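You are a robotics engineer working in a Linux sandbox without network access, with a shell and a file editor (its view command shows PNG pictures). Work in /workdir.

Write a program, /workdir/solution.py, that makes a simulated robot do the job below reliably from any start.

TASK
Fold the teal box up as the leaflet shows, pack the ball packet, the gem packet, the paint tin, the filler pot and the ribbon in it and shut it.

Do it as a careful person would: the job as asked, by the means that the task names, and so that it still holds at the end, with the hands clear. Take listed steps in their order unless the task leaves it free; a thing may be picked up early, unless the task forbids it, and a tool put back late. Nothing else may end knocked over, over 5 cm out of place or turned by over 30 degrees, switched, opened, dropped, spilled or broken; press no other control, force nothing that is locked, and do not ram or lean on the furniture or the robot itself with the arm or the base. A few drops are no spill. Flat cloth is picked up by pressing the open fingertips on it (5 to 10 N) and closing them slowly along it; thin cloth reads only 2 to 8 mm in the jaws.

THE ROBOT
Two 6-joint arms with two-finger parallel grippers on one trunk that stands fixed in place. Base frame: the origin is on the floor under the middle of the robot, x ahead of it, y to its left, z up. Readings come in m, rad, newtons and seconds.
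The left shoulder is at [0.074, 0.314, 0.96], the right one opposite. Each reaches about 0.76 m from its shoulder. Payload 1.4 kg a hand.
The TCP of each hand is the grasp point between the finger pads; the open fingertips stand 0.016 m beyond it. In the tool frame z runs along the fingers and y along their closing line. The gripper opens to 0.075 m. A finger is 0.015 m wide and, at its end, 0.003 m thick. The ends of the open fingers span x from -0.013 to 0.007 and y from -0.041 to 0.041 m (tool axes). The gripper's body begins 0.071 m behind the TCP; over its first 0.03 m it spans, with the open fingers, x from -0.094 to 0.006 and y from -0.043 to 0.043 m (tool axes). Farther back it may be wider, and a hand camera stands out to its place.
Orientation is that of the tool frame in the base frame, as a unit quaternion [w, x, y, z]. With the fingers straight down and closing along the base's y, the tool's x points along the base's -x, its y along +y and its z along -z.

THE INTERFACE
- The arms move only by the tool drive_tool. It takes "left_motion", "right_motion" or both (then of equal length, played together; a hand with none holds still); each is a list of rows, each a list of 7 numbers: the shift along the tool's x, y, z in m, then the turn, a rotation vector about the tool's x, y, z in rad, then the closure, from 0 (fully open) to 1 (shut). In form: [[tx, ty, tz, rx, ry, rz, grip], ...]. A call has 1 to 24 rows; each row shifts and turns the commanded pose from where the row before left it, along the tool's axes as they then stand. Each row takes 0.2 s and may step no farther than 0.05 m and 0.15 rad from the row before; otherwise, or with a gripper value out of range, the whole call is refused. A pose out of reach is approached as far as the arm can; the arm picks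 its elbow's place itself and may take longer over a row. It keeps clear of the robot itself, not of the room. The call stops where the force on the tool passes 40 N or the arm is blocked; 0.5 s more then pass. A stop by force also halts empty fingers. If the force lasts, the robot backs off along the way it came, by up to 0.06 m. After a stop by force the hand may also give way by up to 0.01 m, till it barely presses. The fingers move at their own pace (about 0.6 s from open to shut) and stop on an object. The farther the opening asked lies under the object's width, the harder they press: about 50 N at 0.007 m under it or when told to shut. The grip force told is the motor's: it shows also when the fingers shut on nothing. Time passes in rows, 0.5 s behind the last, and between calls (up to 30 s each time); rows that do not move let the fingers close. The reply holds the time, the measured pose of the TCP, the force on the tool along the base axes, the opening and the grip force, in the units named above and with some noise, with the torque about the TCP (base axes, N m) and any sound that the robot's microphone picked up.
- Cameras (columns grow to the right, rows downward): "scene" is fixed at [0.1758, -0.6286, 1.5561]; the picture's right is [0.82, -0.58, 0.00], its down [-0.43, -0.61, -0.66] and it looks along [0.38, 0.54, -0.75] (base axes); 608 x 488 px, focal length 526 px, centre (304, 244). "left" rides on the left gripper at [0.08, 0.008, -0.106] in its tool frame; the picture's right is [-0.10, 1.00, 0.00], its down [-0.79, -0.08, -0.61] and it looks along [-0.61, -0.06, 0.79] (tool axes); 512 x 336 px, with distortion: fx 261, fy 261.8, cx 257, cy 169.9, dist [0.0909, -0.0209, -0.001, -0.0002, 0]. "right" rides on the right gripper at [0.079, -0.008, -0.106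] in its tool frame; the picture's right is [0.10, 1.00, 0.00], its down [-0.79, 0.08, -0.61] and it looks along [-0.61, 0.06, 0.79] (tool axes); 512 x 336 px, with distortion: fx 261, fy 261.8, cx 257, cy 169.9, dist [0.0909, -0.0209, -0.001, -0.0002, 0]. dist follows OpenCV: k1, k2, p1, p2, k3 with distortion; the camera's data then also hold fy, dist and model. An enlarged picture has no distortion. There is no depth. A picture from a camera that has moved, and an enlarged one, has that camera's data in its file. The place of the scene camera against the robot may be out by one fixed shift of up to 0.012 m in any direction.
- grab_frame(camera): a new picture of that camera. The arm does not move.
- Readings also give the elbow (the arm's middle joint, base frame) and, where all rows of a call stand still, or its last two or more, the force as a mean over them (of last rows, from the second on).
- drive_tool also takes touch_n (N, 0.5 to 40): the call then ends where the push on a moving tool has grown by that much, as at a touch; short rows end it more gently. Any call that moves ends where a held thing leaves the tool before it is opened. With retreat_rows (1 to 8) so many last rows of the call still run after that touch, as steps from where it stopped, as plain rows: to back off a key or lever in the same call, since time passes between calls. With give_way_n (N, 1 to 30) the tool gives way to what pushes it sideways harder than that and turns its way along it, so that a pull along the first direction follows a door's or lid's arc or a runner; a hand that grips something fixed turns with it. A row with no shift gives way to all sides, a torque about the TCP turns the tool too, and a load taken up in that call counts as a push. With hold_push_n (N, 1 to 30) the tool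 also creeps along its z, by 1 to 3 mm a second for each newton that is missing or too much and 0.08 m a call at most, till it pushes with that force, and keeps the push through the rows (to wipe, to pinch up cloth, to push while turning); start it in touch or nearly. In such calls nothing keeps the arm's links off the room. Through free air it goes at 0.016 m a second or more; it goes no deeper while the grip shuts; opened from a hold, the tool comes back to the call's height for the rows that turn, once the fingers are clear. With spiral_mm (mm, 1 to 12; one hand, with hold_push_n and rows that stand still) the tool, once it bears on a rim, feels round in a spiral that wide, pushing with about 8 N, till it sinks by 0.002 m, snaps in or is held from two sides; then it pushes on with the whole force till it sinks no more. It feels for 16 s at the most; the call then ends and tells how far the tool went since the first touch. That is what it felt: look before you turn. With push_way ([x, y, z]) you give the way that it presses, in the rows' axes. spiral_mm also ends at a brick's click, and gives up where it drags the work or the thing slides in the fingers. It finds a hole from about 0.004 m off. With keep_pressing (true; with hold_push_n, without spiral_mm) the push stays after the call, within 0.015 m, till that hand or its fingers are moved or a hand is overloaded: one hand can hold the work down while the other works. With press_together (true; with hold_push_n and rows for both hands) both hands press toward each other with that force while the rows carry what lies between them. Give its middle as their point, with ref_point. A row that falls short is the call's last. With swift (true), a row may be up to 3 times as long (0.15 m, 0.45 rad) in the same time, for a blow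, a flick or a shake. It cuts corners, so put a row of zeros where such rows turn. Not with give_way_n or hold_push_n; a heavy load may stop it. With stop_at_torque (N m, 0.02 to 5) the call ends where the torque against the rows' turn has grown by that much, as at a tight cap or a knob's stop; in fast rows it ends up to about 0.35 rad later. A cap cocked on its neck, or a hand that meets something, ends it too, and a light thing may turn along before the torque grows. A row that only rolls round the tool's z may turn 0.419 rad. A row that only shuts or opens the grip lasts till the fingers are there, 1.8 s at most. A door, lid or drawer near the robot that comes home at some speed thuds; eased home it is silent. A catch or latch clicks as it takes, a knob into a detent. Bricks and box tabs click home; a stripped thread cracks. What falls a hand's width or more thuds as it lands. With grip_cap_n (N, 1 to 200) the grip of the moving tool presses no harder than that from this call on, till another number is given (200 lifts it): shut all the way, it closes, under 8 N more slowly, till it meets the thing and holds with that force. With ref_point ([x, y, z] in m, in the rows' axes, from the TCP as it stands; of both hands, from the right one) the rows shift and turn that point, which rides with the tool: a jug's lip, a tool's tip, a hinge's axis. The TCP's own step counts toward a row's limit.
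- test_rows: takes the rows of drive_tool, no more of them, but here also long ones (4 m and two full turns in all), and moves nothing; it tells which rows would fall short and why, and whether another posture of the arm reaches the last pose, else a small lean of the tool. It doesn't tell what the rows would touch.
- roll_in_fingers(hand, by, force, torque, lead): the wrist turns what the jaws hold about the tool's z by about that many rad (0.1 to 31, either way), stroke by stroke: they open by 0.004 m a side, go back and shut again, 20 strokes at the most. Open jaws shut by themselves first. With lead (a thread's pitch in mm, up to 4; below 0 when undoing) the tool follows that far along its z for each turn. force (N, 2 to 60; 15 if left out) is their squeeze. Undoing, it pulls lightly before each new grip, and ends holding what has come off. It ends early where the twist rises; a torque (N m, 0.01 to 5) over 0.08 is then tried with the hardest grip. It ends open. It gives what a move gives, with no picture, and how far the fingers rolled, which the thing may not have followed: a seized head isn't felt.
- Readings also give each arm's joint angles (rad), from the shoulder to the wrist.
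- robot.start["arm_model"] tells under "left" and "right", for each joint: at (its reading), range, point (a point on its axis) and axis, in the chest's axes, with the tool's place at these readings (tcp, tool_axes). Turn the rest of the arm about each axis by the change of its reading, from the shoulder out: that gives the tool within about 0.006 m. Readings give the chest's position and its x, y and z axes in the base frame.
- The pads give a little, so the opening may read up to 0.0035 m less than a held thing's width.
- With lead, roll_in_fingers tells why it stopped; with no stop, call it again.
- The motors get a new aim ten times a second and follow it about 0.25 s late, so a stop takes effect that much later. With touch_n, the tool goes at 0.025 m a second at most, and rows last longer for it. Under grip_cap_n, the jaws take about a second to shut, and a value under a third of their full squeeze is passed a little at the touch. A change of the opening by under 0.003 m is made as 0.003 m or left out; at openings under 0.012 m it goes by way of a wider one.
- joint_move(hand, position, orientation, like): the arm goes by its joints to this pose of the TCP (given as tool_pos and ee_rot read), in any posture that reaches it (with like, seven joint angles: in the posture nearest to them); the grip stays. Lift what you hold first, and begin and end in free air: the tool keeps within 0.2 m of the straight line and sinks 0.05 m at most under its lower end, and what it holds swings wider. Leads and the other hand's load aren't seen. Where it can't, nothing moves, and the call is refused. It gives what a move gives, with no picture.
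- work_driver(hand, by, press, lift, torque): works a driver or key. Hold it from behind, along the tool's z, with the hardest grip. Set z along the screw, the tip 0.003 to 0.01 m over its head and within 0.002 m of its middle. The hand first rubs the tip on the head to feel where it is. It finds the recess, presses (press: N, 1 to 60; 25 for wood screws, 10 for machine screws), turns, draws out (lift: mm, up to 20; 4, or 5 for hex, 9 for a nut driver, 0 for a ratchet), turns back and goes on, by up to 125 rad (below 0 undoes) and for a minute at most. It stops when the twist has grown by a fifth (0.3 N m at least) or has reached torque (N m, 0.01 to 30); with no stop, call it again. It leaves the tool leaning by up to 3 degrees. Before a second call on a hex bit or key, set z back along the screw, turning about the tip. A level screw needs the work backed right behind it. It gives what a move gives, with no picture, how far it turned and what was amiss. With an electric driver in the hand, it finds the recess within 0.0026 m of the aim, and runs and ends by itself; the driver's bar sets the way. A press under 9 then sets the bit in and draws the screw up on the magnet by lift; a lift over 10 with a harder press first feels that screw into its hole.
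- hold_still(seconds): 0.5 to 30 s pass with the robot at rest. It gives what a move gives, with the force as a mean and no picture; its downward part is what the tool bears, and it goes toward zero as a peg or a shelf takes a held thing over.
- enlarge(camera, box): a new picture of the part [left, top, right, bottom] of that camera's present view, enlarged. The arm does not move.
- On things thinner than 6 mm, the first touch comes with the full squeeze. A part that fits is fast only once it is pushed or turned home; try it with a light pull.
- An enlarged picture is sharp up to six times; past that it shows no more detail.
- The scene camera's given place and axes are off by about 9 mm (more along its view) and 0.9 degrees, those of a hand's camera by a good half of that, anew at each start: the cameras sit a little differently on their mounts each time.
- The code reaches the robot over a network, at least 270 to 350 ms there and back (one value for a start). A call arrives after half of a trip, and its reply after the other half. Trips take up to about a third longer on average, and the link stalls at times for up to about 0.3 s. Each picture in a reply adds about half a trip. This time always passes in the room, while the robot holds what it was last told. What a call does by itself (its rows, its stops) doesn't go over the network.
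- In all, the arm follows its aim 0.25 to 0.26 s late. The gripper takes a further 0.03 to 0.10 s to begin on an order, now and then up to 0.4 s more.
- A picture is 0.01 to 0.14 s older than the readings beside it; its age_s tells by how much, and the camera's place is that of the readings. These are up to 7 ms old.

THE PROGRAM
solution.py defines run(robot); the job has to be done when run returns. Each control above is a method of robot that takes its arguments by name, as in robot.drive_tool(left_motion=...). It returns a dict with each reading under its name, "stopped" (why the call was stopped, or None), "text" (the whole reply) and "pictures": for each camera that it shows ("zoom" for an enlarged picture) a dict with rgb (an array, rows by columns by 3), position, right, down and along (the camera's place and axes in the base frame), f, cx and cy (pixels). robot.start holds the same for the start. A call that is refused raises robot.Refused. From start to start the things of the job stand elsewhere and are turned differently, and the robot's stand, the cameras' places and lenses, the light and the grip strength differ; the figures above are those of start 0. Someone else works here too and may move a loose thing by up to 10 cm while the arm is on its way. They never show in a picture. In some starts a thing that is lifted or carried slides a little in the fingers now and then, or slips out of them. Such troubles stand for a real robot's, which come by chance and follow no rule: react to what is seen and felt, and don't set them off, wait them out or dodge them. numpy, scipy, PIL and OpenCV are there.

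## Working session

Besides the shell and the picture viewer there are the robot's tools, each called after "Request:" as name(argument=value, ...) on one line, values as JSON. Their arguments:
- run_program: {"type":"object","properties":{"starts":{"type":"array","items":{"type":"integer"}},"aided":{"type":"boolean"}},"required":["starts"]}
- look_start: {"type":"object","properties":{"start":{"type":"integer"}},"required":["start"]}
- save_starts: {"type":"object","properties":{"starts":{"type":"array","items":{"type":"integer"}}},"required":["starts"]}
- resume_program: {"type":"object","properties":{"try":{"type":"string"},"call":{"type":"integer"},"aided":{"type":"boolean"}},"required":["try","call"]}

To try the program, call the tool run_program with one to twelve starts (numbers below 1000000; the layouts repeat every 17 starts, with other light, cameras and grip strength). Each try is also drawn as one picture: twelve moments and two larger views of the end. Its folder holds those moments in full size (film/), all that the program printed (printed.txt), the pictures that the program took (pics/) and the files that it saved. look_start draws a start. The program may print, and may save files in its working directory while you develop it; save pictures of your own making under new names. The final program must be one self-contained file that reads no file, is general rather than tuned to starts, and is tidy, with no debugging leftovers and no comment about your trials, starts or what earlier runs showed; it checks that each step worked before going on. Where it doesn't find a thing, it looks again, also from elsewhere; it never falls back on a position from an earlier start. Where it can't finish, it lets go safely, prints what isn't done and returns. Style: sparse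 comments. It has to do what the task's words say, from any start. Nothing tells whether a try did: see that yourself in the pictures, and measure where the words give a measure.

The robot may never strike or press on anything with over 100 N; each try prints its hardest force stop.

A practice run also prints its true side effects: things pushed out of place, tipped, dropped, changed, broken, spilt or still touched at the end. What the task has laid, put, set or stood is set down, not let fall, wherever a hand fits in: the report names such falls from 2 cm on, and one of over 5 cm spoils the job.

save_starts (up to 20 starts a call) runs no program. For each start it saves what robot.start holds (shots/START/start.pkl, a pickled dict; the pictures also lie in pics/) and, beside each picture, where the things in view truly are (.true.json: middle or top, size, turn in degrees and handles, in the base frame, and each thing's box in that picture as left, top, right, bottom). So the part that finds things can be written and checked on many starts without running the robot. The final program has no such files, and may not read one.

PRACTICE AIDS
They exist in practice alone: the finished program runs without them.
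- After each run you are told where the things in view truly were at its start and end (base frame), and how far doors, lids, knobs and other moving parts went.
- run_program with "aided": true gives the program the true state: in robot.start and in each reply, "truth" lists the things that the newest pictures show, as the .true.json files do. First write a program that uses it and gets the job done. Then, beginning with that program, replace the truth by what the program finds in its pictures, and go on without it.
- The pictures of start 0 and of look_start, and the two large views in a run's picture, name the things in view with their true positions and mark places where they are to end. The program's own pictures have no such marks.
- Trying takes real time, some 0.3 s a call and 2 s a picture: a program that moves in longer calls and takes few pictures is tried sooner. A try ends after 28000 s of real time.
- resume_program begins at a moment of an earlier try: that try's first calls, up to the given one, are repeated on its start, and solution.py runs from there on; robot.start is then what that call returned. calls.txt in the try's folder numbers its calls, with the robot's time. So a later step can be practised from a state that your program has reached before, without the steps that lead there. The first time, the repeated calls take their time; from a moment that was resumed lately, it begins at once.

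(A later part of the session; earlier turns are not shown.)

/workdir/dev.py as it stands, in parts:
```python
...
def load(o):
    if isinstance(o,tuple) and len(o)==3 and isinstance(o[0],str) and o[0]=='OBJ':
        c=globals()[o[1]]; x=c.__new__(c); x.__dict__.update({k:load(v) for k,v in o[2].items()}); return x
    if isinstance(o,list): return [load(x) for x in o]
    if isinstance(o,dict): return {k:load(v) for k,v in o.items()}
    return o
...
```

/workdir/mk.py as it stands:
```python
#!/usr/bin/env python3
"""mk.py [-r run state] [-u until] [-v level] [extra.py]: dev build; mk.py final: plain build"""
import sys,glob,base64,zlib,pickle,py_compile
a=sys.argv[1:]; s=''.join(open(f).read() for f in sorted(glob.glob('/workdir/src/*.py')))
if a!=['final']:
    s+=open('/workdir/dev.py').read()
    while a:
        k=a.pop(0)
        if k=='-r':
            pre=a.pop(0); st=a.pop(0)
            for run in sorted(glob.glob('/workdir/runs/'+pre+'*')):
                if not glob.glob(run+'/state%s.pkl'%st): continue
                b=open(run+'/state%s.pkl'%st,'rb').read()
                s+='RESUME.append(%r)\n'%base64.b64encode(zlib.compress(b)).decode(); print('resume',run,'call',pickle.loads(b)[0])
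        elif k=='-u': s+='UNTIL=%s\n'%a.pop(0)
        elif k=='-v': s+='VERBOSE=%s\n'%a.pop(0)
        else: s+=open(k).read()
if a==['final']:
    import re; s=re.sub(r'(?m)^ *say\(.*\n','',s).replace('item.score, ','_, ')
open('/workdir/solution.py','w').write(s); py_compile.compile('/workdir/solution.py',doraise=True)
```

Request:
resume_program(try="088_start122", call=312, aided=true)

```text
start 122: the program ran to its end; ended at 1757 s after 534 calls; force stops 1, the hardest at 40 N; side effects: none; picture: runs/090_start122/film.png
truly, at the start (base frame, m): teal box middle [0.424, -0.391, 0.741], turned 161.0 degrees; ball packet middle [0.439, 0.041, 0.758], turned 152.0 degrees; teal box inside top [0.424, -0.393, 0.743], turned 161.0 degrees; gem packet middle [0.441, 0.13, 0.757], turned 152.0 degrees; paint tin middle [0.551, 0.165, 0.758], turned 152.0 degrees; filler pot middle [0.48, 0.203, 0.758], turned 152.0 degrees; ribbon middle [0.512, 0.092, 0.757], turned 152.0 degrees; teal box right front ear middle [0.359, -0.249, 0.741], turned to -0.0 degrees (shut 90.0, open 0.0); teal box inner wall middle [0.48, -0.228, 0.741], turned to -0.0 degrees (shut 90.0, open 0.0); teal box wall top middle [0.471, -0.256, 0.741], turned to -0.0 degrees (shut 90.0, open 0.0); teal box right side middle [0.322, -0.356, 0.741], turned to -0.0 degrees (shut 90.0, open 0.0); teal box front wall middle [0.461, -0.284, 0.741], turned to -0.0 degrees (shut 90.0, open 0.0); supplies board middle [0.471, 0.101, 0.758], turned 152.0 degrees; teal box left front ear middle [0.563, -0.32, 0.741], turned to -0.0 degrees (shut 90.0, open 0.0); teal box right back ear middle [0.286, -0.462, 0.741], turned to 0.0 degrees (shut 90.0, open 0.0)
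truly, at the end (base frame, m): teal box middle [0.367, -0.196, 0.741], turned 179.0 degrees; ball packet middle [0.402, -0.169, 0.753], turned 179.0 degrees; teal box inside top [0.367, -0.198, 0.743], turned 179.0 degrees; gem packet middle [0.323, -0.199, 0.752], turned 178.0 degrees; paint tin middle [0.339, -0.149, 0.753], turned 76.0 degrees; filler pot middle [0.346, -0.246, 0.753], turned 76.0 degrees; ribbon middle [0.391, -0.214, 0.752], turned 75.0 degrees; teal box right back ear middle [0.313, -0.279, 0.768], turned to 89.5 degrees (shut 90.0, open 0.0); teal box back wall middle [0.365, -0.284, 0.768], turned to 87.7 degrees (shut 90.0, open 0.0); teal box left back ear middle [0.418, -0.281, 0.768], turned to 89.5 degrees (shut 90.0, open 0.0); teal box lid middle [0.367, -0.204, 0.793], turned to 93.6 degrees (shut 90.0, open 0.0); teal box right lid wing middle [0.29, -0.199, 0.772], turned to 90.2 degrees (shut 90.0, open 0.0); teal box right side middle [0.285, -0.195, 0.768], turned to 89.7 degrees (shut 90.0, open 0.0); teal box left lid wing middle [0.444, -0.202, 0.772], turned to 89.4 degrees (shut 90.0, open 0.0); teal box left side middle [0.448, -0.198, 0.768], turned to 89.5 degrees (shut 90.0, open 0.0); teal box wall top middle [0.368, -0.113, 0.795], turned to 87.4 degrees (shut 90.0, open 0.0)
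truly, parts that move: teal box right front ear turns from 90 (shut) to 0 (open) degrees: -0 at the start, -1.2 to 130.6 on the way, 89.6 at the end; teal box inner wall turns from 90 (shut) to 0 (open) degrees: -0 at the start, -0 to 106.6 on the way, 91.8 at the end; teal box wall top turns from 90 (shut) to 0 (open) degrees: -0 at the start, -0.1 to 88.7 on the way, 87.4 at the end; teal box right side turns from 90 (shut) to 0 (open) degrees: -0 at the start, -0 to 128.5 on the way, 89.7 at the end; teal box front wall turns from 90 (shut) to 0 (open) degrees: -0 at the start, -4.3 to 90.8 on the way, 89.5 at the end; teal box left front ear turns from 90 (shut) to 0 (open) degrees: -0 at the start, -21.8 to 131.3 on the way, 89.6 at the end; teal box right back ear turns from 90 (shut) to 0 (open) degrees: 0 at the start, 0 to 149.1 on the way, 89.5 at the end; teal box back wall turns from 90 (shut) to 0 (open) degrees: -0 at the start, -0.6 to 87.7 on the way, 87.7 at the end
```

```bash
cd /workdir; for r in runs/089_* runs/090_*; do echo $r; sed -n '/== 6/,/== 7/p' $r/out.txt | grep -v roll | cut -c1-170; tail -4 $r/out.txt | cut -c1-150; grep -E "Trouble|GAVE|Traceback" $r/out.txt | uniq -c; done
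```

```text
runs/089_start120
== 6 the inner wall #302 t=658
 look #303 r n102 0.95 T(0.384 -0.280 -1) e(13 -2 -0.6 z0.5)
 look #306 r n120 0.88 T(0.384 -0.280 -1) e(15 -1 -0.7 z-0.6)
  ! #332 stopped in row 2 (left hand): the held thing left the tool
  ! #337 stopped in row 2 (left hand): the held thing left the tool
  #343 closed 0.009 24.3 T(0.385 -0.153 -1 tilt1) top 74 inner 107 near 88 nbe 86 far 88
  #344 dragged 13 26 T(0.385 -0.153 -1) top 74 inner 106 near 88 nbe 86 far 88
  #348 closed 0.009 22.4 T(0.385 -0.153 -1 tilt1) top 75 inner 105 near 88 nbe 86
  #349 dragged 18 32 T(0.384 -0.153 -1) top 75 inner 105 near 88 nbe 86
  #353 closed 0.009 22.7 T(0.384 -0.153 -1 tilt1) top 76 inner 104 near 88 nbe 86
  #354 dragged 10 26 T(0.384 -0.153 -1) top 77 inner 103 near 88 nbe 86
  #358 closed 0.009 28.9 T(0.384 -0.152 -1 tilt1) top 78 inner 103 near 88 nbe 86
  #359 dragged 24 36 T(0.383 -0.153 -1) top 78 inner 103 near 88 nbe 86
  #362 lock_tabs T(0.383 -0.153 -1) top 77 inner 102 near 88 nbe 86
 look #370 r n56 0.62 BAD T(0.360 -0.157 5) e(19 -1 -1.7 z0.0) front 50/90 near 75/88
 look #370 r n77 0.93 UNSHOWN T(0.360 -0.157 5) e(18 -3 -1.1 z0.2) front 88/90
 look #370 r n21 0.32 BAD T(0.360 -0.157 5) e(28 3 -4.9 z-0.2) front 46/90 top 77/77 inner 0/102 near 76/88 nfe 77/90 far 80/89
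 look #374 r n165 0.77 T(0.360 -0.157 5) e(22 -2 -1.9 z-0.1) front 92/90 near 80/88
 look #374 r n238 0.98 T(0.360 -0.157 5) e(16 -2 -0.6 z0.5) front 89/90
 look #374 r n168 0.68 UNSHOWN T(0.360 -0.157 5) e(17 -4 -0.8 z-0.3) front 65/90 top 130/77 inner 0/102 near 81/88 nfe 78/90 far 80/89 ffe 78/90
 look #376 r n64 0.97 T(0.360 -0.157 5) e(16 -2 -0.7 z0.2)
  ! #380 heard: click, click
  #381 pressed 0 [ 0.4 80.9 58.2] T(0.360 -0.157 5) top 90 inner 90 nbe 85 fbe 86
  #383 released T(0.360 -0.157 5) top 90 inner 90 nbe 85 fbe 86
== 7 the back wall #383 t=823
  #882 lag -0.0003 T(0.371 -0.162 1) top 88 inner 91 lid 94 flap 86 nw 92
 look #891 r n89 1.00 UNSHOWN T(0.371 -0.163 1) e(14 -4 -1.1 z0.0) back 89/88 lid 91/94 flap 55/85
 look #891 r n88 1.00 T(0.371 -0.163 1) e(14 -3 -1.0 z-0.2) lid 91/94 flap 89/85 nw 89/92
== end #893 t=1854 T(0.371 -0.163 1) back 88 lid 94 near 90 nbe 90 nw 92 far 90 fbe 90 fw 91
runs/090_start122
== 6 the inner wall #312 t=671
 look #313 r n94 0.93 T(0.401 -0.313 -2) e(3 -0 -0.5 z-0.4)
 look #316 r n128 0.96 T(0.401 -0.313 -2) e(5 -2 -1.2 z0.6)
  ! #342 stopped in row 2 (left hand): the held thing left the tool
  ! #346 stopped in row 2 (left hand): the held thing left the tool
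  #353 closed 0.0088 31.1 T(0.384 -0.183 0 tilt2) top 74 inner 106 near 88 nbe 88 far 88
  #354 dragged 13 26 T(0.383 -0.183 0 tilt1) top 75 inner 105 near 88 nbe 88
  #358 closed 0.0088 29.3 T(0.383 -0.182 0 tilt2) top 74 inner 106 near 88 nbe 88
  #359 dragged 18 32 T(0.382 -0.183 0) top 74 inner 106 near 88 nbe 87
  #362 closed 0.0092 9.9 T(0.382 -0.183 0 tilt1) top 75 inner 106 near 88 nbe 88
  #363 dragged 10 26 T(0.381 -0.183 0) top 75 inner 105 near 88 nbe 87
  #367 closed 0.0088 23.4 T(0.382 -0.183 0 tilt1) top 75 inner 105 near 88 nbe 87
  #368 dragged 24 36 T(0.381 -0.183 0) top 75 inner 105 near 88 nbe 87
  #371 lock_tabs T(0.381 -0.183 0 tilt1) top 75 inner 104 near 88 nbe 87 far 88
 look #379 r n56 0.65 BAD T(0.355 -0.188 5) e(9 -1 -1.7 z-0.3) front 50/90 top 80/75 inner 99/104 near 76/88
 look #379 r n78 0.93 UNSHOWN T(0.355 -0.188 5) e(7 -2 -1.1 z-0.3) front 85/90 top 80/75 inner 99/104
 look #379 r n21 0.31 BAD T(0.355 -0.188 5) e(19 7 -6.3 z0.4) front 71/90 top 92/75 inner 0/104 near 76/88 nfe 78/90 far 80/88
 look #383 r n180 0.85 T(0.355 -0.188 5) e(9 -0 -1.5 z-1.8) front 92/90 top 80/75 inner 99/104 near 81/88
 look #383 r n232 0.97 T(0.355 -0.188 5) e(4 -0 -0.4 z-1.6) front 90/90 top 80/75 inner 99/104
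 look #383 r n169 0.74 UNSHOWN T(0.355 -0.188 5) e(5 -3 -0.7 z-2.0) front 65/90 top 99/75 inner 0/104 near 81/88 nfe 78/90 far 80/88 ffe 78/90
 look #385 r n62 0.98 T(0.355 -0.188 5) e(5 -1 -0.4 z-0.1) top 80/75 inner 99/104
  ! #389 heard: click, click
  #390 pressed 0 [ 0.5 81.7 56. ] T(0.355 -0.188 5) top 88 inner 91 nbe 88 fbe 86
  #392 released T(0.355 -0.188 5) top 89 inner 91 nbe 88 fbe 86
== 7 the back wall #392 t=834
  #835 lag 0.0001 T(0.367 -0.196 -1) top 87 inner 92 lid 94 flap 86 nw 90
 look #844 r n154 0.96 T(0.367 -0.196 -1) e(1 -1 -0.2 z-1.4) back 88/88 lid 92/94 flap 55/86
 look #844 r n138 0.94 T(0.367 -0.196 -1) e(-0 -1 -0.2 z-1.1) lid 92/94
== end #846 t=1757 T(0.367 -0.196 -1) top 87 back 88 lid 94 near 90 nbe 90 nw 90 far 90 fbe 90 fw 89
```

View /workdir/runs/090_start122/film.png

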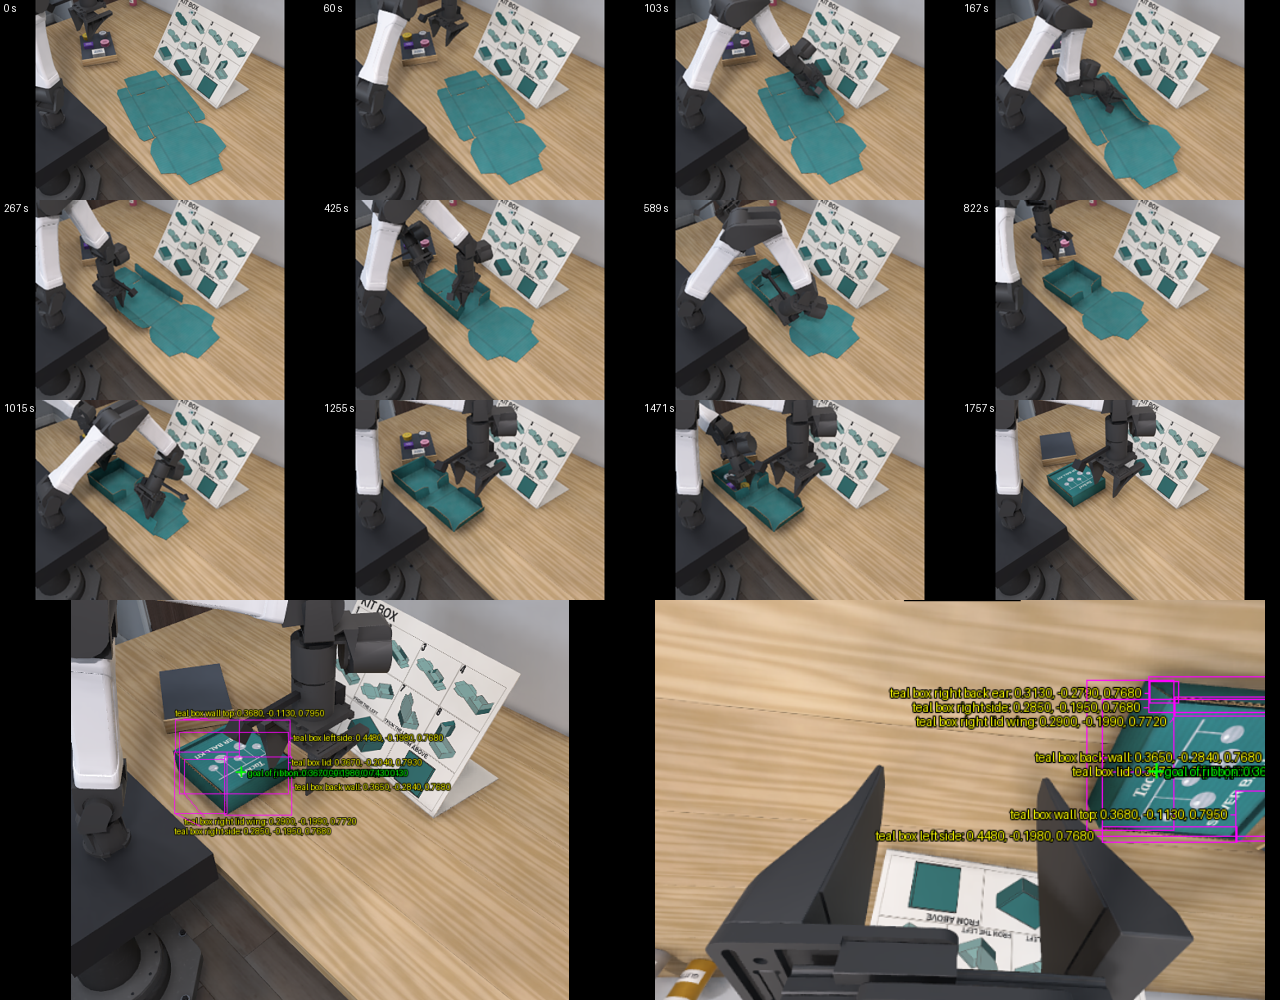

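```bash
cd /workdir; cat > /tmp/fin.py <<'E'
import pickle,sys,glob,numpy as np
for r in sorted(sum([glob.glob('runs/%s*'%p) for p in sys.argv[1:]],[])):
    try: C=pickle.load(open(r+'/calls.pkl','rb'))
    except Exception: continue
    H={}
    for n,name,kw,x in C:
        for t in x.get('truth',[]):
            if 'now' in t: H.setdefault(t['name'][9:],[]).append((n,t['now']))
    l=H['lid']; end=C[-1][0]
    print(r[5:],'lid max %.1f last %.1f (#-%d)'%(max(v for _,v in l[-40:]),l[-1][1],end-l[-1][0]),*['%s %.1f'%(k,H[k][-1][1]) for k in ('back wall','lid flap','right lid wing','left lid wing','wall top','inner wall')])
E
python3 /tmp/fin.py 086_ 088_ 089_ 090_
```

```text
086_start102 lid max 93.7 last 93.7 (#-1) back wall 87.7 lid flap 86.1 right lid wing 91.6 left lid wing 89.5 wall top 80.4 inner wall 98.7
086_start103 lid max 94.4 last 94.4 (#-0) back wall 87.7 lid flap 85.4 right lid wing 90.0 left lid wing 90.3 wall top 81.9 inner wall 97.2
086_start105 lid max 92.3 last 92.0 (#-0) back wall 87.6 lid flap 87.7 right lid wing 90.3 left lid wing 90.0 wall top 82.2 inner wall 96.9
086_start107 lid max 93.6 last 93.6 (#-1) back wall 87.7 lid flap 86.2 right lid wing 92.0 left lid wing 91.0 wall top 81.2 inner wall 98.0
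086_start109 lid max 91.9 last 91.9 (#-1) back wall 87.6 lid flap 87.8 right lid wing 90.5 left lid wing 91.7 wall top 81.6 inner wall 97.6
086_start110 lid max 93.1 last 93.1 (#-1) back wall 87.7 lid flap 86.7 right lid wing 93.2 left lid wing 91.1 wall top 80.6 inner wall 98.6
086_start111 lid max 93.6 last 93.6 (#-1) back wall 87.7 lid flap 86.2 right lid wing 89.5 left lid wing 90.5 wall top 80.8 inner wall 98.3
086_start112 lid max 92.9 last 92.9 (#-1) back wall 88.1 lid flap 87.0 right lid wing 91.1 left lid wing 89.4 wall top 82.1 inner wall 97.1
086_start114 lid max 93.9 last 93.9 (#-1) back wall 87.7 lid flap 85.9 right lid wing 90.0 left lid wing 89.6 wall top 82.5 inner wall 96.7
086_start115 lid max 94.3 last 94.3 (#-1) back wall 87.7 lid flap 85.5 right lid wing 91.3 left lid wing 90.5 wall top 81.0 inner wall 98.1
086_start116 lid max 94.1 last 94.1 (#-0) back wall 87.7 lid flap 85.7 right lid wing 90.6 left lid wing 89.4 wall top 81.6 inner wall 97.6
086_start117 lid max 94.5 last 94.5 (#-1) back wall 87.7 lid flap 85.3 right lid wing 91.4 left lid wing 89.5 wall top 79.2 inner wall 99.9
088_start120 lid max -1.0 last -1.0 (#-0) back wall 0.9 lid flap 66.7 right lid wing 94.3 left lid wing 90.8 wall top 89.2 inner wall 90.1
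088_start121 lid max 94.2 last 94.2 (#-1) back wall 87.7 lid flap 85.6 right lid wing 89.7 left lid wing 90.5 wall top 88.9 inner wall 90.3
088_start122 lid max -1.4 last -1.4 (#-0) back wall 4.5 lid flap 62.2 right lid wing 94.4 left lid wing 89.5 wall top 87.2 inner wall 92.0
088_start123 lid max 94.5 last 94.5 (#-1) back wall 87.7 lid flap 85.3 right lid wing 89.2 left lid wing 89.9 wall top 90.5 inner wall 88.7
088_start124 lid max 92.4 last 92.4 (#-1) back wall 87.6 lid flap 87.3 right lid wing 90.1 left lid wing 90.6 wall top 85.8 inner wall 93.5
088_start125 lid max 94.3 last 94.3 (#-1) back wall 87.7 lid flap 85.5 right lid wing 89.6 left lid wing 90.1 wall top 90.4 inner wall 88.8
088_start130 lid max 94.6 last 94.6 (#-0) back wall 87.7 lid flap 85.2 right lid wing 89.8 left lid wing 90.0 wall top 88.8 inner wall 90.4
088_start135 lid max 94.5 last 94.5 (#-1) back wall 87.7 lid flap 85.3 right lid wing 89.4 left lid wing 90.9 wall top 89.3 inner wall 89.9
089_start120 lid max 94.5 last 94.5 (#-0) back wall 87.8 lid flap 85.3 right lid wing 92.3 left lid wing 91.3 wall top 88.5 inner wall 90.7
090_start122 lid max 93.7 last 93.6 (#-0) back wall 87.7 lid flap 86.2 right lid wing 90.2 left lid wing 89.4 wall top 87.4 inner wall 91.8
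```

```bash
cd /workdir; ./mk.py final; wc solution.py; python3 -m pyflakes solution.py 2>&1 | head; grep -n "say\|truth\|open(\|pickle" solution.py; awk 'length>130' solution.py | wc -l; python3 - <<'E'
import ast,re
s=open('/workdir/solution.py').read(); t=ast.parse(s)
names=[n.name for n in ast.walk(t) if isinstance(n,(ast.FunctionDef,ast.ClassDef))]+[x.id for n in t.body if isinstance(n,ast.Assign) for tt in n.targets for x in ast.walk(tt) if isinstance(x,ast.Name)]
for n in sorted(set(names)):
    if len(re.findall(r'\b%s\b'%n,s))<2: print('unused',n)
for a in sorted(set(re.findall(r'self\.(\w+)',s))):
    if len(re.findall(r'\b%s\b'%a,s))<2: print('attr',a)
E
grep -n "#" solution.py; head -12 solution.py
```

```text
  2136  12471 105067 solution.py
python3.13: No module named pyflakes
553:    """One arm: what it was told, where it is meant to be, and how its readings differ from the truth."""
5
unused run
555:    # joint offsets, base shift, camera shift and turn, give of the big and the small joints under weight
560:    # balls that stand for the hand
853:    # fingertips (x; y from the box's middle; height), the camera's side, and where the fingers point
869:        # the range of each crease that has moved unseen, and other states that the box may have sprung to
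1016:        # a roll begins aslant, the outer finger lower by about the card's thickness
1243:        # a far wall that leans out would hold its ear up in the inner wall's way
1385:            # a hand that stays high has the front wall in its grip too
1431:        # the front ears stand in the way till the inner wall has wedged them back
1489:            # the front wall stands only while the inner wall holds it
1587:        # bare metal shows darker in the box's shade
1592:        # the item's side may have any colour
1658:        # the back wall shoves in what stands out a little there
1984:        # the flap is tucked by what is seen from where the hand then is, as the arm's errors change with its posture
2025:                # a flap that has landed on the wall stays there till it is shoved off
import functools
import itertools
import re

import cv2
import numpy as np
from scipy.optimize import differential_evolution, least_squares
from scipy.spatial.transform import Rotation

X, Y, Z = np.eye(3)
RAD = np.pi / 180
```

```bash
cd /workdir; sed -i '1i """Folds the teal box as the leaflet shows, packs the five things into it and shuts it."""' src/a_kin.py; ./mk.py final; awk 'length>130 {print FILENAME": "FNR": "length}' solution.py; mkdir -p old/src_091; cp src/*.py old/src_091/; cp solution.py old/final_091.py
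```

```text
solution.py: 922: 131
solution.py: 1307: 133
solution.py: 1426: 132
solution.py: 1691: 131
solution.py: 2024: 134
```

Request:
run_program(starts=[136,137,138,139,140,141,142,143,144,145,146,147])

```text
start 136: the program ran to its end; ended at 1710 s after 826 calls; force stops 0; side effects: none; picture: runs/091_start136/film.png
truly, at the start (base frame, m): teal box middle [0.507, -0.121, 0.741], turned 179.0 degrees; ball packet middle [0.526, 0.318, 0.758], turned 34.0 degrees; teal box inside top [0.507, -0.123, 0.743], turned 179.0 degrees; gem packet middle [0.605, 0.275, 0.757], turned 34.0 degrees; paint tin middle [0.586, 0.161, 0.758], turned 34.0 degrees; filler pot middle [0.652, 0.206, 0.758], turned 34.0 degrees; ribbon middle [0.539, 0.23, 0.757], turned 34.0 degrees; teal box right front ear middle [0.401, -0.007, 0.741], turned to -0.0 degrees (shut 90.0, open 0.0); teal box right side middle [0.399, -0.119, 0.741], turned to -0.0 degrees (shut 90.0, open 0.0); teal box right back ear middle [0.397, -0.232, 0.741], turned to 0.0 degrees (shut 90.0, open 0.0); supplies board middle [0.565, 0.262, 0.758], turned 34.0 degrees; teal box front wall middle [0.509, -0.008, 0.741], turned to -0.0 degrees (shut 90.0, open 0.0); teal box wall top middle [0.509, 0.022, 0.741], turned to -0.0 degrees (shut 90.0, open 0.0); teal box inner wall middle [0.51, 0.051, 0.741], turned to -0.0 degrees (shut 90.0, open 0.0); teal box back wall middle [0.505, -0.234, 0.741], turned to -0.0 degrees (shut 90.0, open 0.0); teal box right lid wing middle [0.406, -0.344, 0.741], turned to 0.0 degrees (shut 90.0, open 0.0)
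truly, at the end (base frame, m): teal box middle [0.415, -0.019, 0.741], turned -179.0 degrees; ball packet middle [0.454, 0.008, 0.753], turned 0.0 degrees; teal box inside top [0.415, -0.021, 0.743], turned -179.0 degrees; gem packet middle [0.376, -0.025, 0.752], turned 0.0 degrees; paint tin middle [0.385, 0.017, 0.753], turned -41.0 degrees; filler pot middle [0.395, -0.077, 0.753], turned -40.0 degrees; ribbon middle [0.44, -0.045, 0.752], turned -41.0 degrees; supplies board middle [0.565, 0.262, 0.758], turned 34.0 degrees; teal box right back ear middle [0.364, -0.103, 0.768], turned to 89.5 degrees (shut 90.0, open 0.0); teal box back wall middle [0.416, -0.107, 0.768], turned to 87.7 degrees (shut 90.0, open 0.0)
truly, parts that move: teal box right front ear turns from 90 (shut) to 0 (open) degrees: -0 at the start, -7.5 to 131.3 on the way, 89.6 at the end; teal box right side turns from 90 (shut) to 0 (open) degrees: -0 at the start, -0 to 138.3 on the way, 89.4 at the end; teal box right back ear turns from 90 (shut) to 0 (open) degrees: 0 at the start, -7.5 to 148 on the way, 89.5 at the end; teal box front wall turns from 90 (shut) to 0 (open) degrees: -0 at the start, -2.3 to 90.5 on the way, 89.5 at the end; teal box wall top turns from 90 (shut) to 0 (open) degrees: -0 at the start, -0.1 to 97.8 on the way, 89.5 at the end; teal box inner wall turns from 90 (shut) to 0 (open) degrees: -0 at the start, -0 to 107.5 on the way, 89.8 at the end; teal box back wall turns from 90 (shut) to 0 (open) degrees: -0 at the start, -0.8 to 87.7 on the way, 87.7 at the end; teal box right lid wing turns from 90 (shut) to 0 (open) degrees: 0 at the start, 0 to 156.5 on the way, 91.5 at the end
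A pinch is broken off: the card isn't in the fingers
The box is folded, packed and shut.

start 137: the program ran to its end; ended at 1908 s after 899 calls; force stops 0; side effects: none; picture: runs/091_start137/film.png
truly, at the start (base frame, m): teal box middle [0.382, -0.198, 0.741], turned 170.0 degrees; ball packet middle [0.508, 0.204, 0.758], turned -39.0 degrees; teal box inside top [0.382, -0.2, 0.743], turned 170.0 degrees; gem packet middle [0.49, 0.117, 0.757], turned -39.0 degrees; paint tin middle [0.375, 0.102, 0.758], turned -39.0 degrees; filler pot middle [0.438, 0.052, 0.758], turned -39.0 degrees; ribbon middle [0.427, 0.167, 0.757], turned -39.0 degrees; supplies board middle [0.466, 0.151, 0.758], turned -39.0 degrees; teal box right front ear middle [0.295, -0.069, 0.741], turned to -0.0 degrees (shut 90.0, open 0.0); teal box right side middle [0.276, -0.18, 0.741], turned to -0.0 degrees (shut 90.0, open 0.0); teal box front wall middle [0.401, -0.086, 0.741], turned to -0.0 degrees (shut 90.0, open 0.0); teal box inner wall middle [0.411, -0.028, 0.741], turned to -0.0 degrees (shut 90.0, open 0.0); teal box wall top middle [0.406, -0.057, 0.741], turned to -0.0 degrees (shut 90.0, open 0.0); teal box right back ear middle [0.257, -0.291, 0.741], turned to 0.0 degrees (shut 90.0, open 0.0); teal box back wall middle [0.363, -0.31, 0.741], turned to -0.0 degrees (shut 90.0, open 0.0); teal box left front ear middle [0.508, -0.105, 0.741], turned to -0.0 degrees (shut 90.0, open 0.0)
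truly, at the end (base frame, m): teal box middle [0.376, -0.163, 0.741], turned -179.0 degrees; ball packet middle [0.412, -0.136, 0.753], turned 1.0 degrees; teal box inside top [0.376, -0.165, 0.743], turned -179.0 degrees; gem packet middle [0.342, -0.17, 0.752], turned -14.0 degrees; paint tin middle [0.346, -0.123, 0.753], turned -99.0 degrees; filler pot middle [0.351, -0.221, 0.753], turned -97.0 degrees; ribbon middle [0.405, -0.186, 0.752], turned -97.0 degrees; teal box right back ear middle [0.325, -0.247, 0.768], turned to 89.5 degrees (shut 90.0, open 0.0); teal box back wall middle [0.377, -0.251, 0.768], turned to 87.6 degrees (shut 90.0, open 0.0); teal box left back ear middle [0.429, -0.245, 0.768], turned to 89.5 degrees (shut 90.0, open 0.0); teal box right lid wing middle [0.299, -0.168, 0.773], turned to 92.2 degrees (shut 90.0, open 0.0); teal box lid middle [0.376, -0.17, 0.794], turned to 92.8 degrees (shut 90.0, open 0.0); teal box right side middle [0.294, -0.164, 0.768], turned to 89.3 degrees (shut 90.0, open 0.0); teal box left lid wing middle [0.453, -0.165, 0.773], turned to 88.0 degrees (shut 90.0, open 0.0); teal box left side middle [0.457, -0.161, 0.768], turned to 89.4 degrees (shut 90.0, open 0.0); supplies board middle [0.466, 0.151, 0.758], turned -39.0 degrees
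truly, parts that move: teal box right front ear turns from 90 (shut) to 0 (open) degrees: -0 at the start, -0.9 to 130.9 on the way, 89.6 at the end; teal box right side turns from 90 (shut) to 0 (open) degrees: -0 at the start, -0 to 127.8 on the way, 89.3 at the end; teal box front wall turns from 90 (shut) to 0 (open) degrees: -0 at the start, -4.2 to 91.2 on the way, 89.5 at the end; teal box inner wall turns from 90 (shut) to 0 (open) degrees: -0 at the start, -0 to 106.4 on the way, 90.5 at the end; teal box wall top turns from 90 (shut) to 0 (open) degrees: -0 at the start, -0.1 to 90 on the way, 88.7 at the end; teal box right back ear turns from 90 (shut) to 0 (open) degrees: 0 at the start, -0.4 to 148.2 on the way, 89.5 at the end; teal box back wall turns from 90 (shut) to 0 (open) degrees: -0 at the start, -0.6 to 87.6 on the way, 87.6 at the end; teal box left front ear turns from 90 (shut) to 0 (open) degrees: -0 at the start, -21.9 to 131.6 on the way, 89.6 at the end
The box is folded, packed and shut.

start 138: the program ran to its end; ended at 1888 s after 883 calls; force stops 0; side effects: none; picture: runs/091_start138/film.png
truly, at the start (base frame, m): teal box middle [0.464, -0.191, 0.741], turned 162.0 degrees; ball packet middle [0.401, 0.278, 0.758], turned 47.0 degrees; teal box inside top [0.464, -0.193, 0.743], turned 162.0 degrees; gem packet middle [0.487, 0.253, 0.757], turned 47.0 degrees; paint tin middle [0.493, 0.138, 0.758], turned 47.0 degrees; filler pot middle [0.548, 0.196, 0.758], turned 47.0 degrees; ribbon middle [0.432, 0.195, 0.757], turned 47.0 degrees; teal box right side middle [0.361, -0.157, 0.741], turned to -0.0 degrees (shut 90.0, open 0.0); supplies board middle [0.451, 0.232, 0.758], turned 47.0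 degrees; teal box right front ear middle [0.397, -0.05, 0.741], turned to -0.0 degrees (shut 90.0, open 0.0); teal box right back ear middle [0.326, -0.264, 0.741], turned to 0.0 degrees (shut 90.0, open 0.0); teal box front wall middle [0.499, -0.083, 0.741], turned to -0.0 degrees (shut 90.0, open 0.0); teal box wall top middle [0.509, -0.055, 0.741], turned to -0.0 degrees (shut 90.0, open 0.0); teal box back wall middle [0.429, -0.299, 0.741], turned to -0.0 degrees (shut 90.0, open 0.0); teal box inner wall middle [0.518, -0.027, 0.741], turned to -0.0 degrees (shut 90.0, open 0.0); teal box right lid wing middle [0.301, -0.374, 0.741], turned to 0.0 degrees (shut 90.0, open 0.0)
truly, at the end (base frame, m): teal box middle [0.402, -0.066, 0.741], turned -178.0 degrees; ball packet middle [0.437, -0.036, 0.753], turned 2.0 degrees; teal box inside top [0.402, -0.068, 0.743], turned -178.0 degrees; gem packet middle [0.36, -0.071, 0.752], turned 2.0 degrees; paint tin middle [0.371, -0.02, 0.753], turned -25.0 degrees; filler pot middle [0.382, -0.116, 0.753], turned -26.0 degrees; ribbon middle [0.429, -0.086, 0.752], turned -56.0 degrees; supplies board middle [0.451, 0.232, 0.758], turned 47.0 degrees; teal box right back ear middle [0.354, -0.151, 0.768], turned to 89.5 degrees (shut 90.0, open 0.0); teal box back wall middle [0.406, -0.153, 0.768], turned to 88.4 degrees (shut 90.0, open 0.0); teal box left back ear middle [0.458, -0.147, 0.768], turned to 89.5 degrees (shut 90.0, open 0.0)
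truly, parts that move: teal box right side turns from 90 (shut) to 0 (open) degrees: -0 at the start, -0 to 123.4 on the way, 89.6 at the end; teal box right front ear turns from 90 (shut) to 0 (open) degrees: -0 at the start, -1.4 to 129.9 on the way, 89.6 at the end; teal box right back ear turns from 90 (shut) to 0 (open) degrees: 0 at the start, -1.6 to 149.2 on the way, 89.5 at the end; teal box front wall turns from 90 (shut) to 0 (open) degrees: -0 at the start, -5 to 90.5 on the way, 89.5 at the end; teal box wall top turns from 90 (shut) to 0 (open) degrees: -0 at the start, -0.1 to 96.8 on the way, 90.1 at the end; teal box back wall turns from 90 (shut) to 0 (open) degrees: -0 at the start, -1.7 to 89.2 on the way, 88.4 at the end; teal box inner wall turns from 90 (shut) to 0 (open) degrees: -0 at the start, -2.3 to 106 on the way, 89.2 at the end; teal box right lid wing turns from 90 (shut) to 0 (open) degrees: 0 at the start, 0 to 152.9 on the way, 88.9 at the end
A pinch is broken off: the card isn't in the fingers
The box is folded, packed and shut.

start 139: the program ran to its end; ended at 1840 s after 862 calls; force stops 1, the hardest at 40 N; side effects: none; picture: runs/091_start139/film.png
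truly, at the start (base frame, m): teal box middle [0.424, -0.391, 0.741], turned 161.0 degrees; ball packet middle [0.439, 0.04, 0.758], turned 152.0 degrees; teal box inside top [0.424, -0.393, 0.743], turned 161.0 degrees; gem packet middle [0.441, 0.13, 0.757], turned 152.0 degrees; paint tin middle [0.551, 0.165, 0.758], turned 152.0 degrees; filler pot middle [0.48, 0.203, 0.758], turned 152.0 degrees; ribbon middle [0.512, 0.092, 0.757], turned 152.0 degrees; teal box right front ear middle [0.359, -0.25, 0.741], turned to -0.0 degrees (shut 90.0, open 0.0); teal box right side middle [0.322, -0.356, 0.741], turned to -0.0 degrees (shut 90.0, open 0.0); teal box wall top middle [0.471, -0.256, 0.741], turned to -0.0 degrees (shut 90.0, open 0.0); teal box front wall middle [0.461, -0.284, 0.741], turned to -0.0 degrees (shut 90.0, open 0.0); teal box inner wall middle [0.48, -0.228, 0.741], turned to -0.0 degrees (shut 90.0, open 0.0); teal box right back ear middle [0.285, -0.462, 0.741], turned to 0.0 degrees (shut 90.0, open 0.0); teal box left front ear middle [0.563, -0.32, 0.741], turned to -0.0 degrees (shut 90.0, open 0.0); teal box back wall middle [0.387, -0.498, 0.741], turned to -0.0 degrees (shut 90.0, open 0.0); teal box left side middle [0.526, -0.426, 0.741], turned to -0.0 degrees (shut 90.0, open 0.0)
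truly, at the end (base frame, m): teal box middle [0.364, -0.193, 0.741], turned 179.0 degrees; ball packet middle [0.4, -0.165, 0.753], turned 178.0 degrees; teal box inside top [0.364, -0.195, 0.743], turned 179.0 degrees; gem packet middle [0.324, -0.195, 0.752], turned -166.0 degrees; paint tin middle [0.335, -0.148, 0.753], turned 75.0 degrees; filler pot middle [0.339, -0.242, 0.753], turned 75.0 degrees; ribbon middle [0.389, -0.212, 0.752], turned 75.0 degrees; teal box right back ear middle [0.31, -0.275, 0.768], turned to 89.5 degrees (shut 90.0, open 0.0); teal box back wall middle [0.362, -0.281, 0.768], turned to 87.6 degrees (shut 90.0, open 0.0); teal box left back ear middle [0.414, -0.278, 0.768], turned to 89.5 degrees (shut 90.0, open 0.0); teal box lid middle [0.364, -0.2, 0.794], turned to 92.8 degrees (shut 90.0, open 0.0); teal box right lid wing middle [0.287, -0.195, 0.773], turned to 90.0 degrees (shut 90.0, open 0.0); teal box right side middle [0.282, -0.191, 0.768], turned to 90.2 degrees (shut 90.0, open 0.0); teal box left lid wing middle [0.441, -0.199, 0.773], turned to 89.9 degrees (shut 90.0, open 0.0); teal box left side middle [0.446, -0.195, 0.768], turned to 89.5 degrees (shut 90.0, open 0.0); teal box wall top middle [0.366, -0.11, 0.795], turned to 87.0 degrees (shut 90.0, open 0.0)
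truly, parts that move: teal box right front ear turns from 90 (shut) to 0 (open) degrees: -0 at the start, -1.3 to 130.5 on the way, 89.6 at the end; teal box right side turns from 90 (shut) to 0 (open) degrees: -0 at the start, -0 to 130.1 on the way, 90.2 at the end; teal box wall top turns from 90 (shut) to 0 (open) degrees: -0 at the start, -0.1 to 88.8 on the way, 87 at the end; teal box front wall turns from 90 (shut) to 0 (open) degrees: -0 at the start, -3.4 to 90.6 on the way, 89.5 at the end; teal box inner wall turns from 90 (shut) to 0 (open) degrees: -0 at the start, -0 to 108 on the way, 92.2 at the end; teal box right back ear turns from 90 (shut) to 0 (open) degrees: 0 at the start, -0.1 to 148.5 on the way, 89.5 at the end; teal box left front ear turns from 90 (shut) to 0 (open) degrees: -0 at the start, -21.1 to 131.5 on the way, 89.6 at the end; teal box back wall turns from 90 (shut) to 0 (open) degrees: -0 at the start, -0.4 to 87.6 on the way, 87.6 at the end
A pinch is broken off: stopped in row 2 (right hand): the force on the tool passed its limit at 40 N (the readings are from after the stop); the commanded pose is now the measured one
Trouble with the side walls: the box has been moved
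The box is folded, packed and shut.

start 140: the program ran to its end; ended at 1772 s after 854 calls; force stops 0; side effects: none; picture: runs/091_start140/film.png
truly, at the start (base frame, m): teal box middle [0.4, -0.189, 0.741], turned 152.0 degrees; ball packet middle [0.481, 0.148, 0.758], turned 132.0 degrees; teal box inside top [0.4, -0.19, 0.743], turned 152.0 degrees; gem packet middle [0.514, 0.231, 0.757], turned 132.0 degrees; paint tin middle [0.63, 0.226, 0.758], turned 132.0 degrees; filler pot middle [0.576, 0.286, 0.758], turned 132.0 degrees; ribbon middle [0.567, 0.171, 0.757], turned 132.0 degrees; teal box right side middle [0.304, -0.139, 0.741], turned to -0.0 degrees (shut 90.0, open 0.0); teal box right front ear middle [0.357, -0.039, 0.741], turned to -0.0 degrees (shut 90.0, open 0.0); teal box right back ear middle [0.253, -0.239, 0.741], turned to 0.0 degrees (shut 90.0, open 0.0); teal box front wall middle [0.453, -0.088, 0.741], turned to -0.0 degrees (shut 90.0, open 0.0); teal box wall top middle [0.467, -0.062, 0.741], turned to -0.0 degrees (shut 90.0, open 0.0); supplies board middle [0.532, 0.193, 0.758], turned 132.0 degrees; teal box inner wall middle [0.48, -0.036, 0.741], turned to -0.0 degrees (shut 90.0, open 0.0); teal box back wall middle [0.348, -0.289, 0.741], turned to -0.0 degrees (shut 90.0, open 0.0); teal box right lid wing middle [0.21, -0.343, 0.741], turned to 0.0 degrees (shut 90.0, open 0.0)
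truly, at the end (base frame, m): teal box middle [0.378, -0.057, 0.741], turned 180.0 degrees; ball packet middle [0.414, -0.029, 0.753], turned 179.0 degrees; teal box inside top [0.378, -0.059, 0.743], turned 180.0 degrees; gem packet middle [0.338, -0.059, 0.752], turned 178.0 degrees; paint tin middle [0.349, -0.013, 0.753], turned 56.0 degrees; filler pot middle [0.356, -0.106, 0.753], turned 42.0 degrees; ribbon middle [0.405, -0.079, 0.752], turned 27.0 degrees; teal box right back ear middle [0.325, -0.14, 0.768], turned to 89.5 degrees (shut 90.0, open 0.0); teal box back wall middle [0.378, -0.145, 0.768], turned to 87.7 degrees (shut 90.0, open 0.0); teal box left back ear middle [0.43, -0.14, 0.768], turned to 89.5 degrees (shut 90.0, open 0.0); supplies board middle [0.532, 0.193, 0.758], turned 132.0 degrees
truly, parts that move: teal box right side turns from 90 (shut) to 0 (open) degrees: -0 at the start, -0 to 130.2 on the way, 89.7 at the end; teal box right front ear turns from 90 (shut) to 0 (open) degrees: -0 at the start, -1 to 130.8 on the way, 89.6 at the end; teal box right back ear turns from 90 (shut) to 0 (open) degrees: 0 at the start, 0 to 148.1 on the way, 89.5 at the end; teal box front wall turns from 90 (shut) to 0 (open) degrees: -0 at the start, -2.7 to 90.5 on the way, 89.5 at the end; teal box wall top turns from 90 (shut) to 0 (open) degrees: -0 at the start, -0.1 to 97.3 on the way, 90.3 at the end; teal box inner wall turns from 90 (shut) to 0 (open) degrees: -0 at the start, -0 to 101.8 on the way, 88.9 at the end; teal box back wall turns from 90 (shut) to 0 (open) degrees: -0 at the start, -1 to 89.2 on the way, 87.7 at the end; teal box right lid wing turns from 90 (shut) to 0 (open) degrees: 0 at the start, 0 to 153.3 on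 the way, 88.8 at the end
A pinch is broken off: the card isn't in the fingers
The box is folded, packed and shut.

start 141: the program ran to its end; ended at 1960 s after 910 calls; force stops 0; side effects: none; picture: runs/091_start141/film.png
truly, at the start (base frame, m): teal box middle [0.358, -0.183, 0.741], turned 176.0 degrees; ball packet middle [0.39, 0.312, 0.758], turned 5.0 degrees; teal box inside top [0.358, -0.185, 0.743], turned 176.0 degrees; gem packet middle [0.437, 0.236, 0.757], turned 5.0 degrees; paint tin middle [0.365, 0.146, 0.758], turned 5.0 degrees; filler pot middle [0.444, 0.153, 0.758], turned 5.0 degrees; ribbon middle [0.357, 0.229, 0.757], turned 5.0 degrees; teal box right front ear middle [0.258, -0.064, 0.741], turned to -0.0 degrees (shut 90.0, open 0.0); supplies board middle [0.396, 0.244, 0.758], turned 5.0 degrees; teal box front wall middle [0.365, -0.07, 0.741], turned to -0.0 degrees (shut 90.0, open 0.0); teal box wall top middle [0.367, -0.04, 0.741], turned to -0.0 degrees (shut 90.0, open 0.0); teal box right side middle [0.25, -0.176, 0.741], turned to -0.0 degrees (shut 90.0, open 0.0); teal box inner wall middle [0.369, -0.011, 0.741], turned to -0.0 degrees (shut 90.0, open 0.0); teal box left front ear middle [0.473, -0.077, 0.741], turned to -0.0 degrees (shut 90.0, open 0.0); teal box right back ear middle [0.243, -0.288, 0.741], turned to 0.0 degrees (shut 90.0, open 0.0); teal box left side middle [0.466, -0.19, 0.741], turned to -0.0 degrees (shut 90.0, open 0.0)
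truly, at the end (base frame, m): teal box middle [0.373, -0.051, 0.741], turned -179.0 degrees; ball packet middle [0.407, -0.021, 0.753], turned 2.0 degrees; teal box inside top [0.373, -0.052, 0.743], turned -179.0 degrees; gem packet middle [0.33, -0.055, 0.752], turned 1.0 degrees; paint tin middle [0.34, -0.003, 0.753], turned -54.0 degrees; filler pot middle [0.352, -0.1, 0.753], turned -69.0 degrees; ribbon middle [0.4, -0.08, 0.752], turned 21.0 degrees; supplies board middle [0.396, 0.244, 0.758], turned 5.0 degrees; teal box right back ear middle [0.323, -0.135, 0.768], turned to 89.4 degrees (shut 90.0, open 0.0); teal box back wall middle [0.375, -0.138, 0.768], turned to 87.6 degrees (shut 90.0, open 0.0); teal box left back ear middle [0.428, -0.133, 0.768], turned to 89.4 degrees (shut 90.0, open 0.0)
truly, parts that move: teal box right front ear turns from 90 (shut) to 0 (open) degrees: -0 at the start, -1.6 to 129.8 on the way, 89.6 at the end; teal box front wall turns from 90 (shut) to 0 (open) degrees: -0 at the start, -5.7 to 90.5 on the way, 89.5 at the end; teal box wall top turns from 90 (shut) to 0 (open) degrees: -0 at the start, -0.1 to 96.3 on the way, 89.3 at the end; teal box right side turns from 90 (shut) to 0 (open) degrees: -0 at the start, -0 to 121.7 on the way, 89.2 at the end; teal box inner wall turns from 90 (shut) to 0 (open) degrees: -0 at the start, -0 to 109.2 on the way, 89.9 at the end; teal box left front ear turns from 90 (shut) to 0 (open) degrees: -0 at the start, -5.5 to 131.3 on the way, 89.6 at the end; teal box right back ear turns from 90 (shut) to 0 (open) degrees: 0 at the start, -1.3 to 148.6 on the way, 89.4 at the end; teal box left side turns from 90 (shut) to 0 (open) degrees: -0 at the start, -0 to 138.4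 on the way, 89.2 at the end
A pinch is broken off: the card isn't in the fingers
A pinch is broken off: the card isn't in the fingers
Trouble with the side walls: the box has been moved
A pinch is broken off: the card isn't in the fingers
A pinch is broken off: the card isn't in the fingers
The box is folded, packed and shut.

start 142: the program ran to its end; ended at 1833 s after 871 calls; force stops 1, the hardest at 40 N; side effects: none; picture: runs/091_start142/film.png
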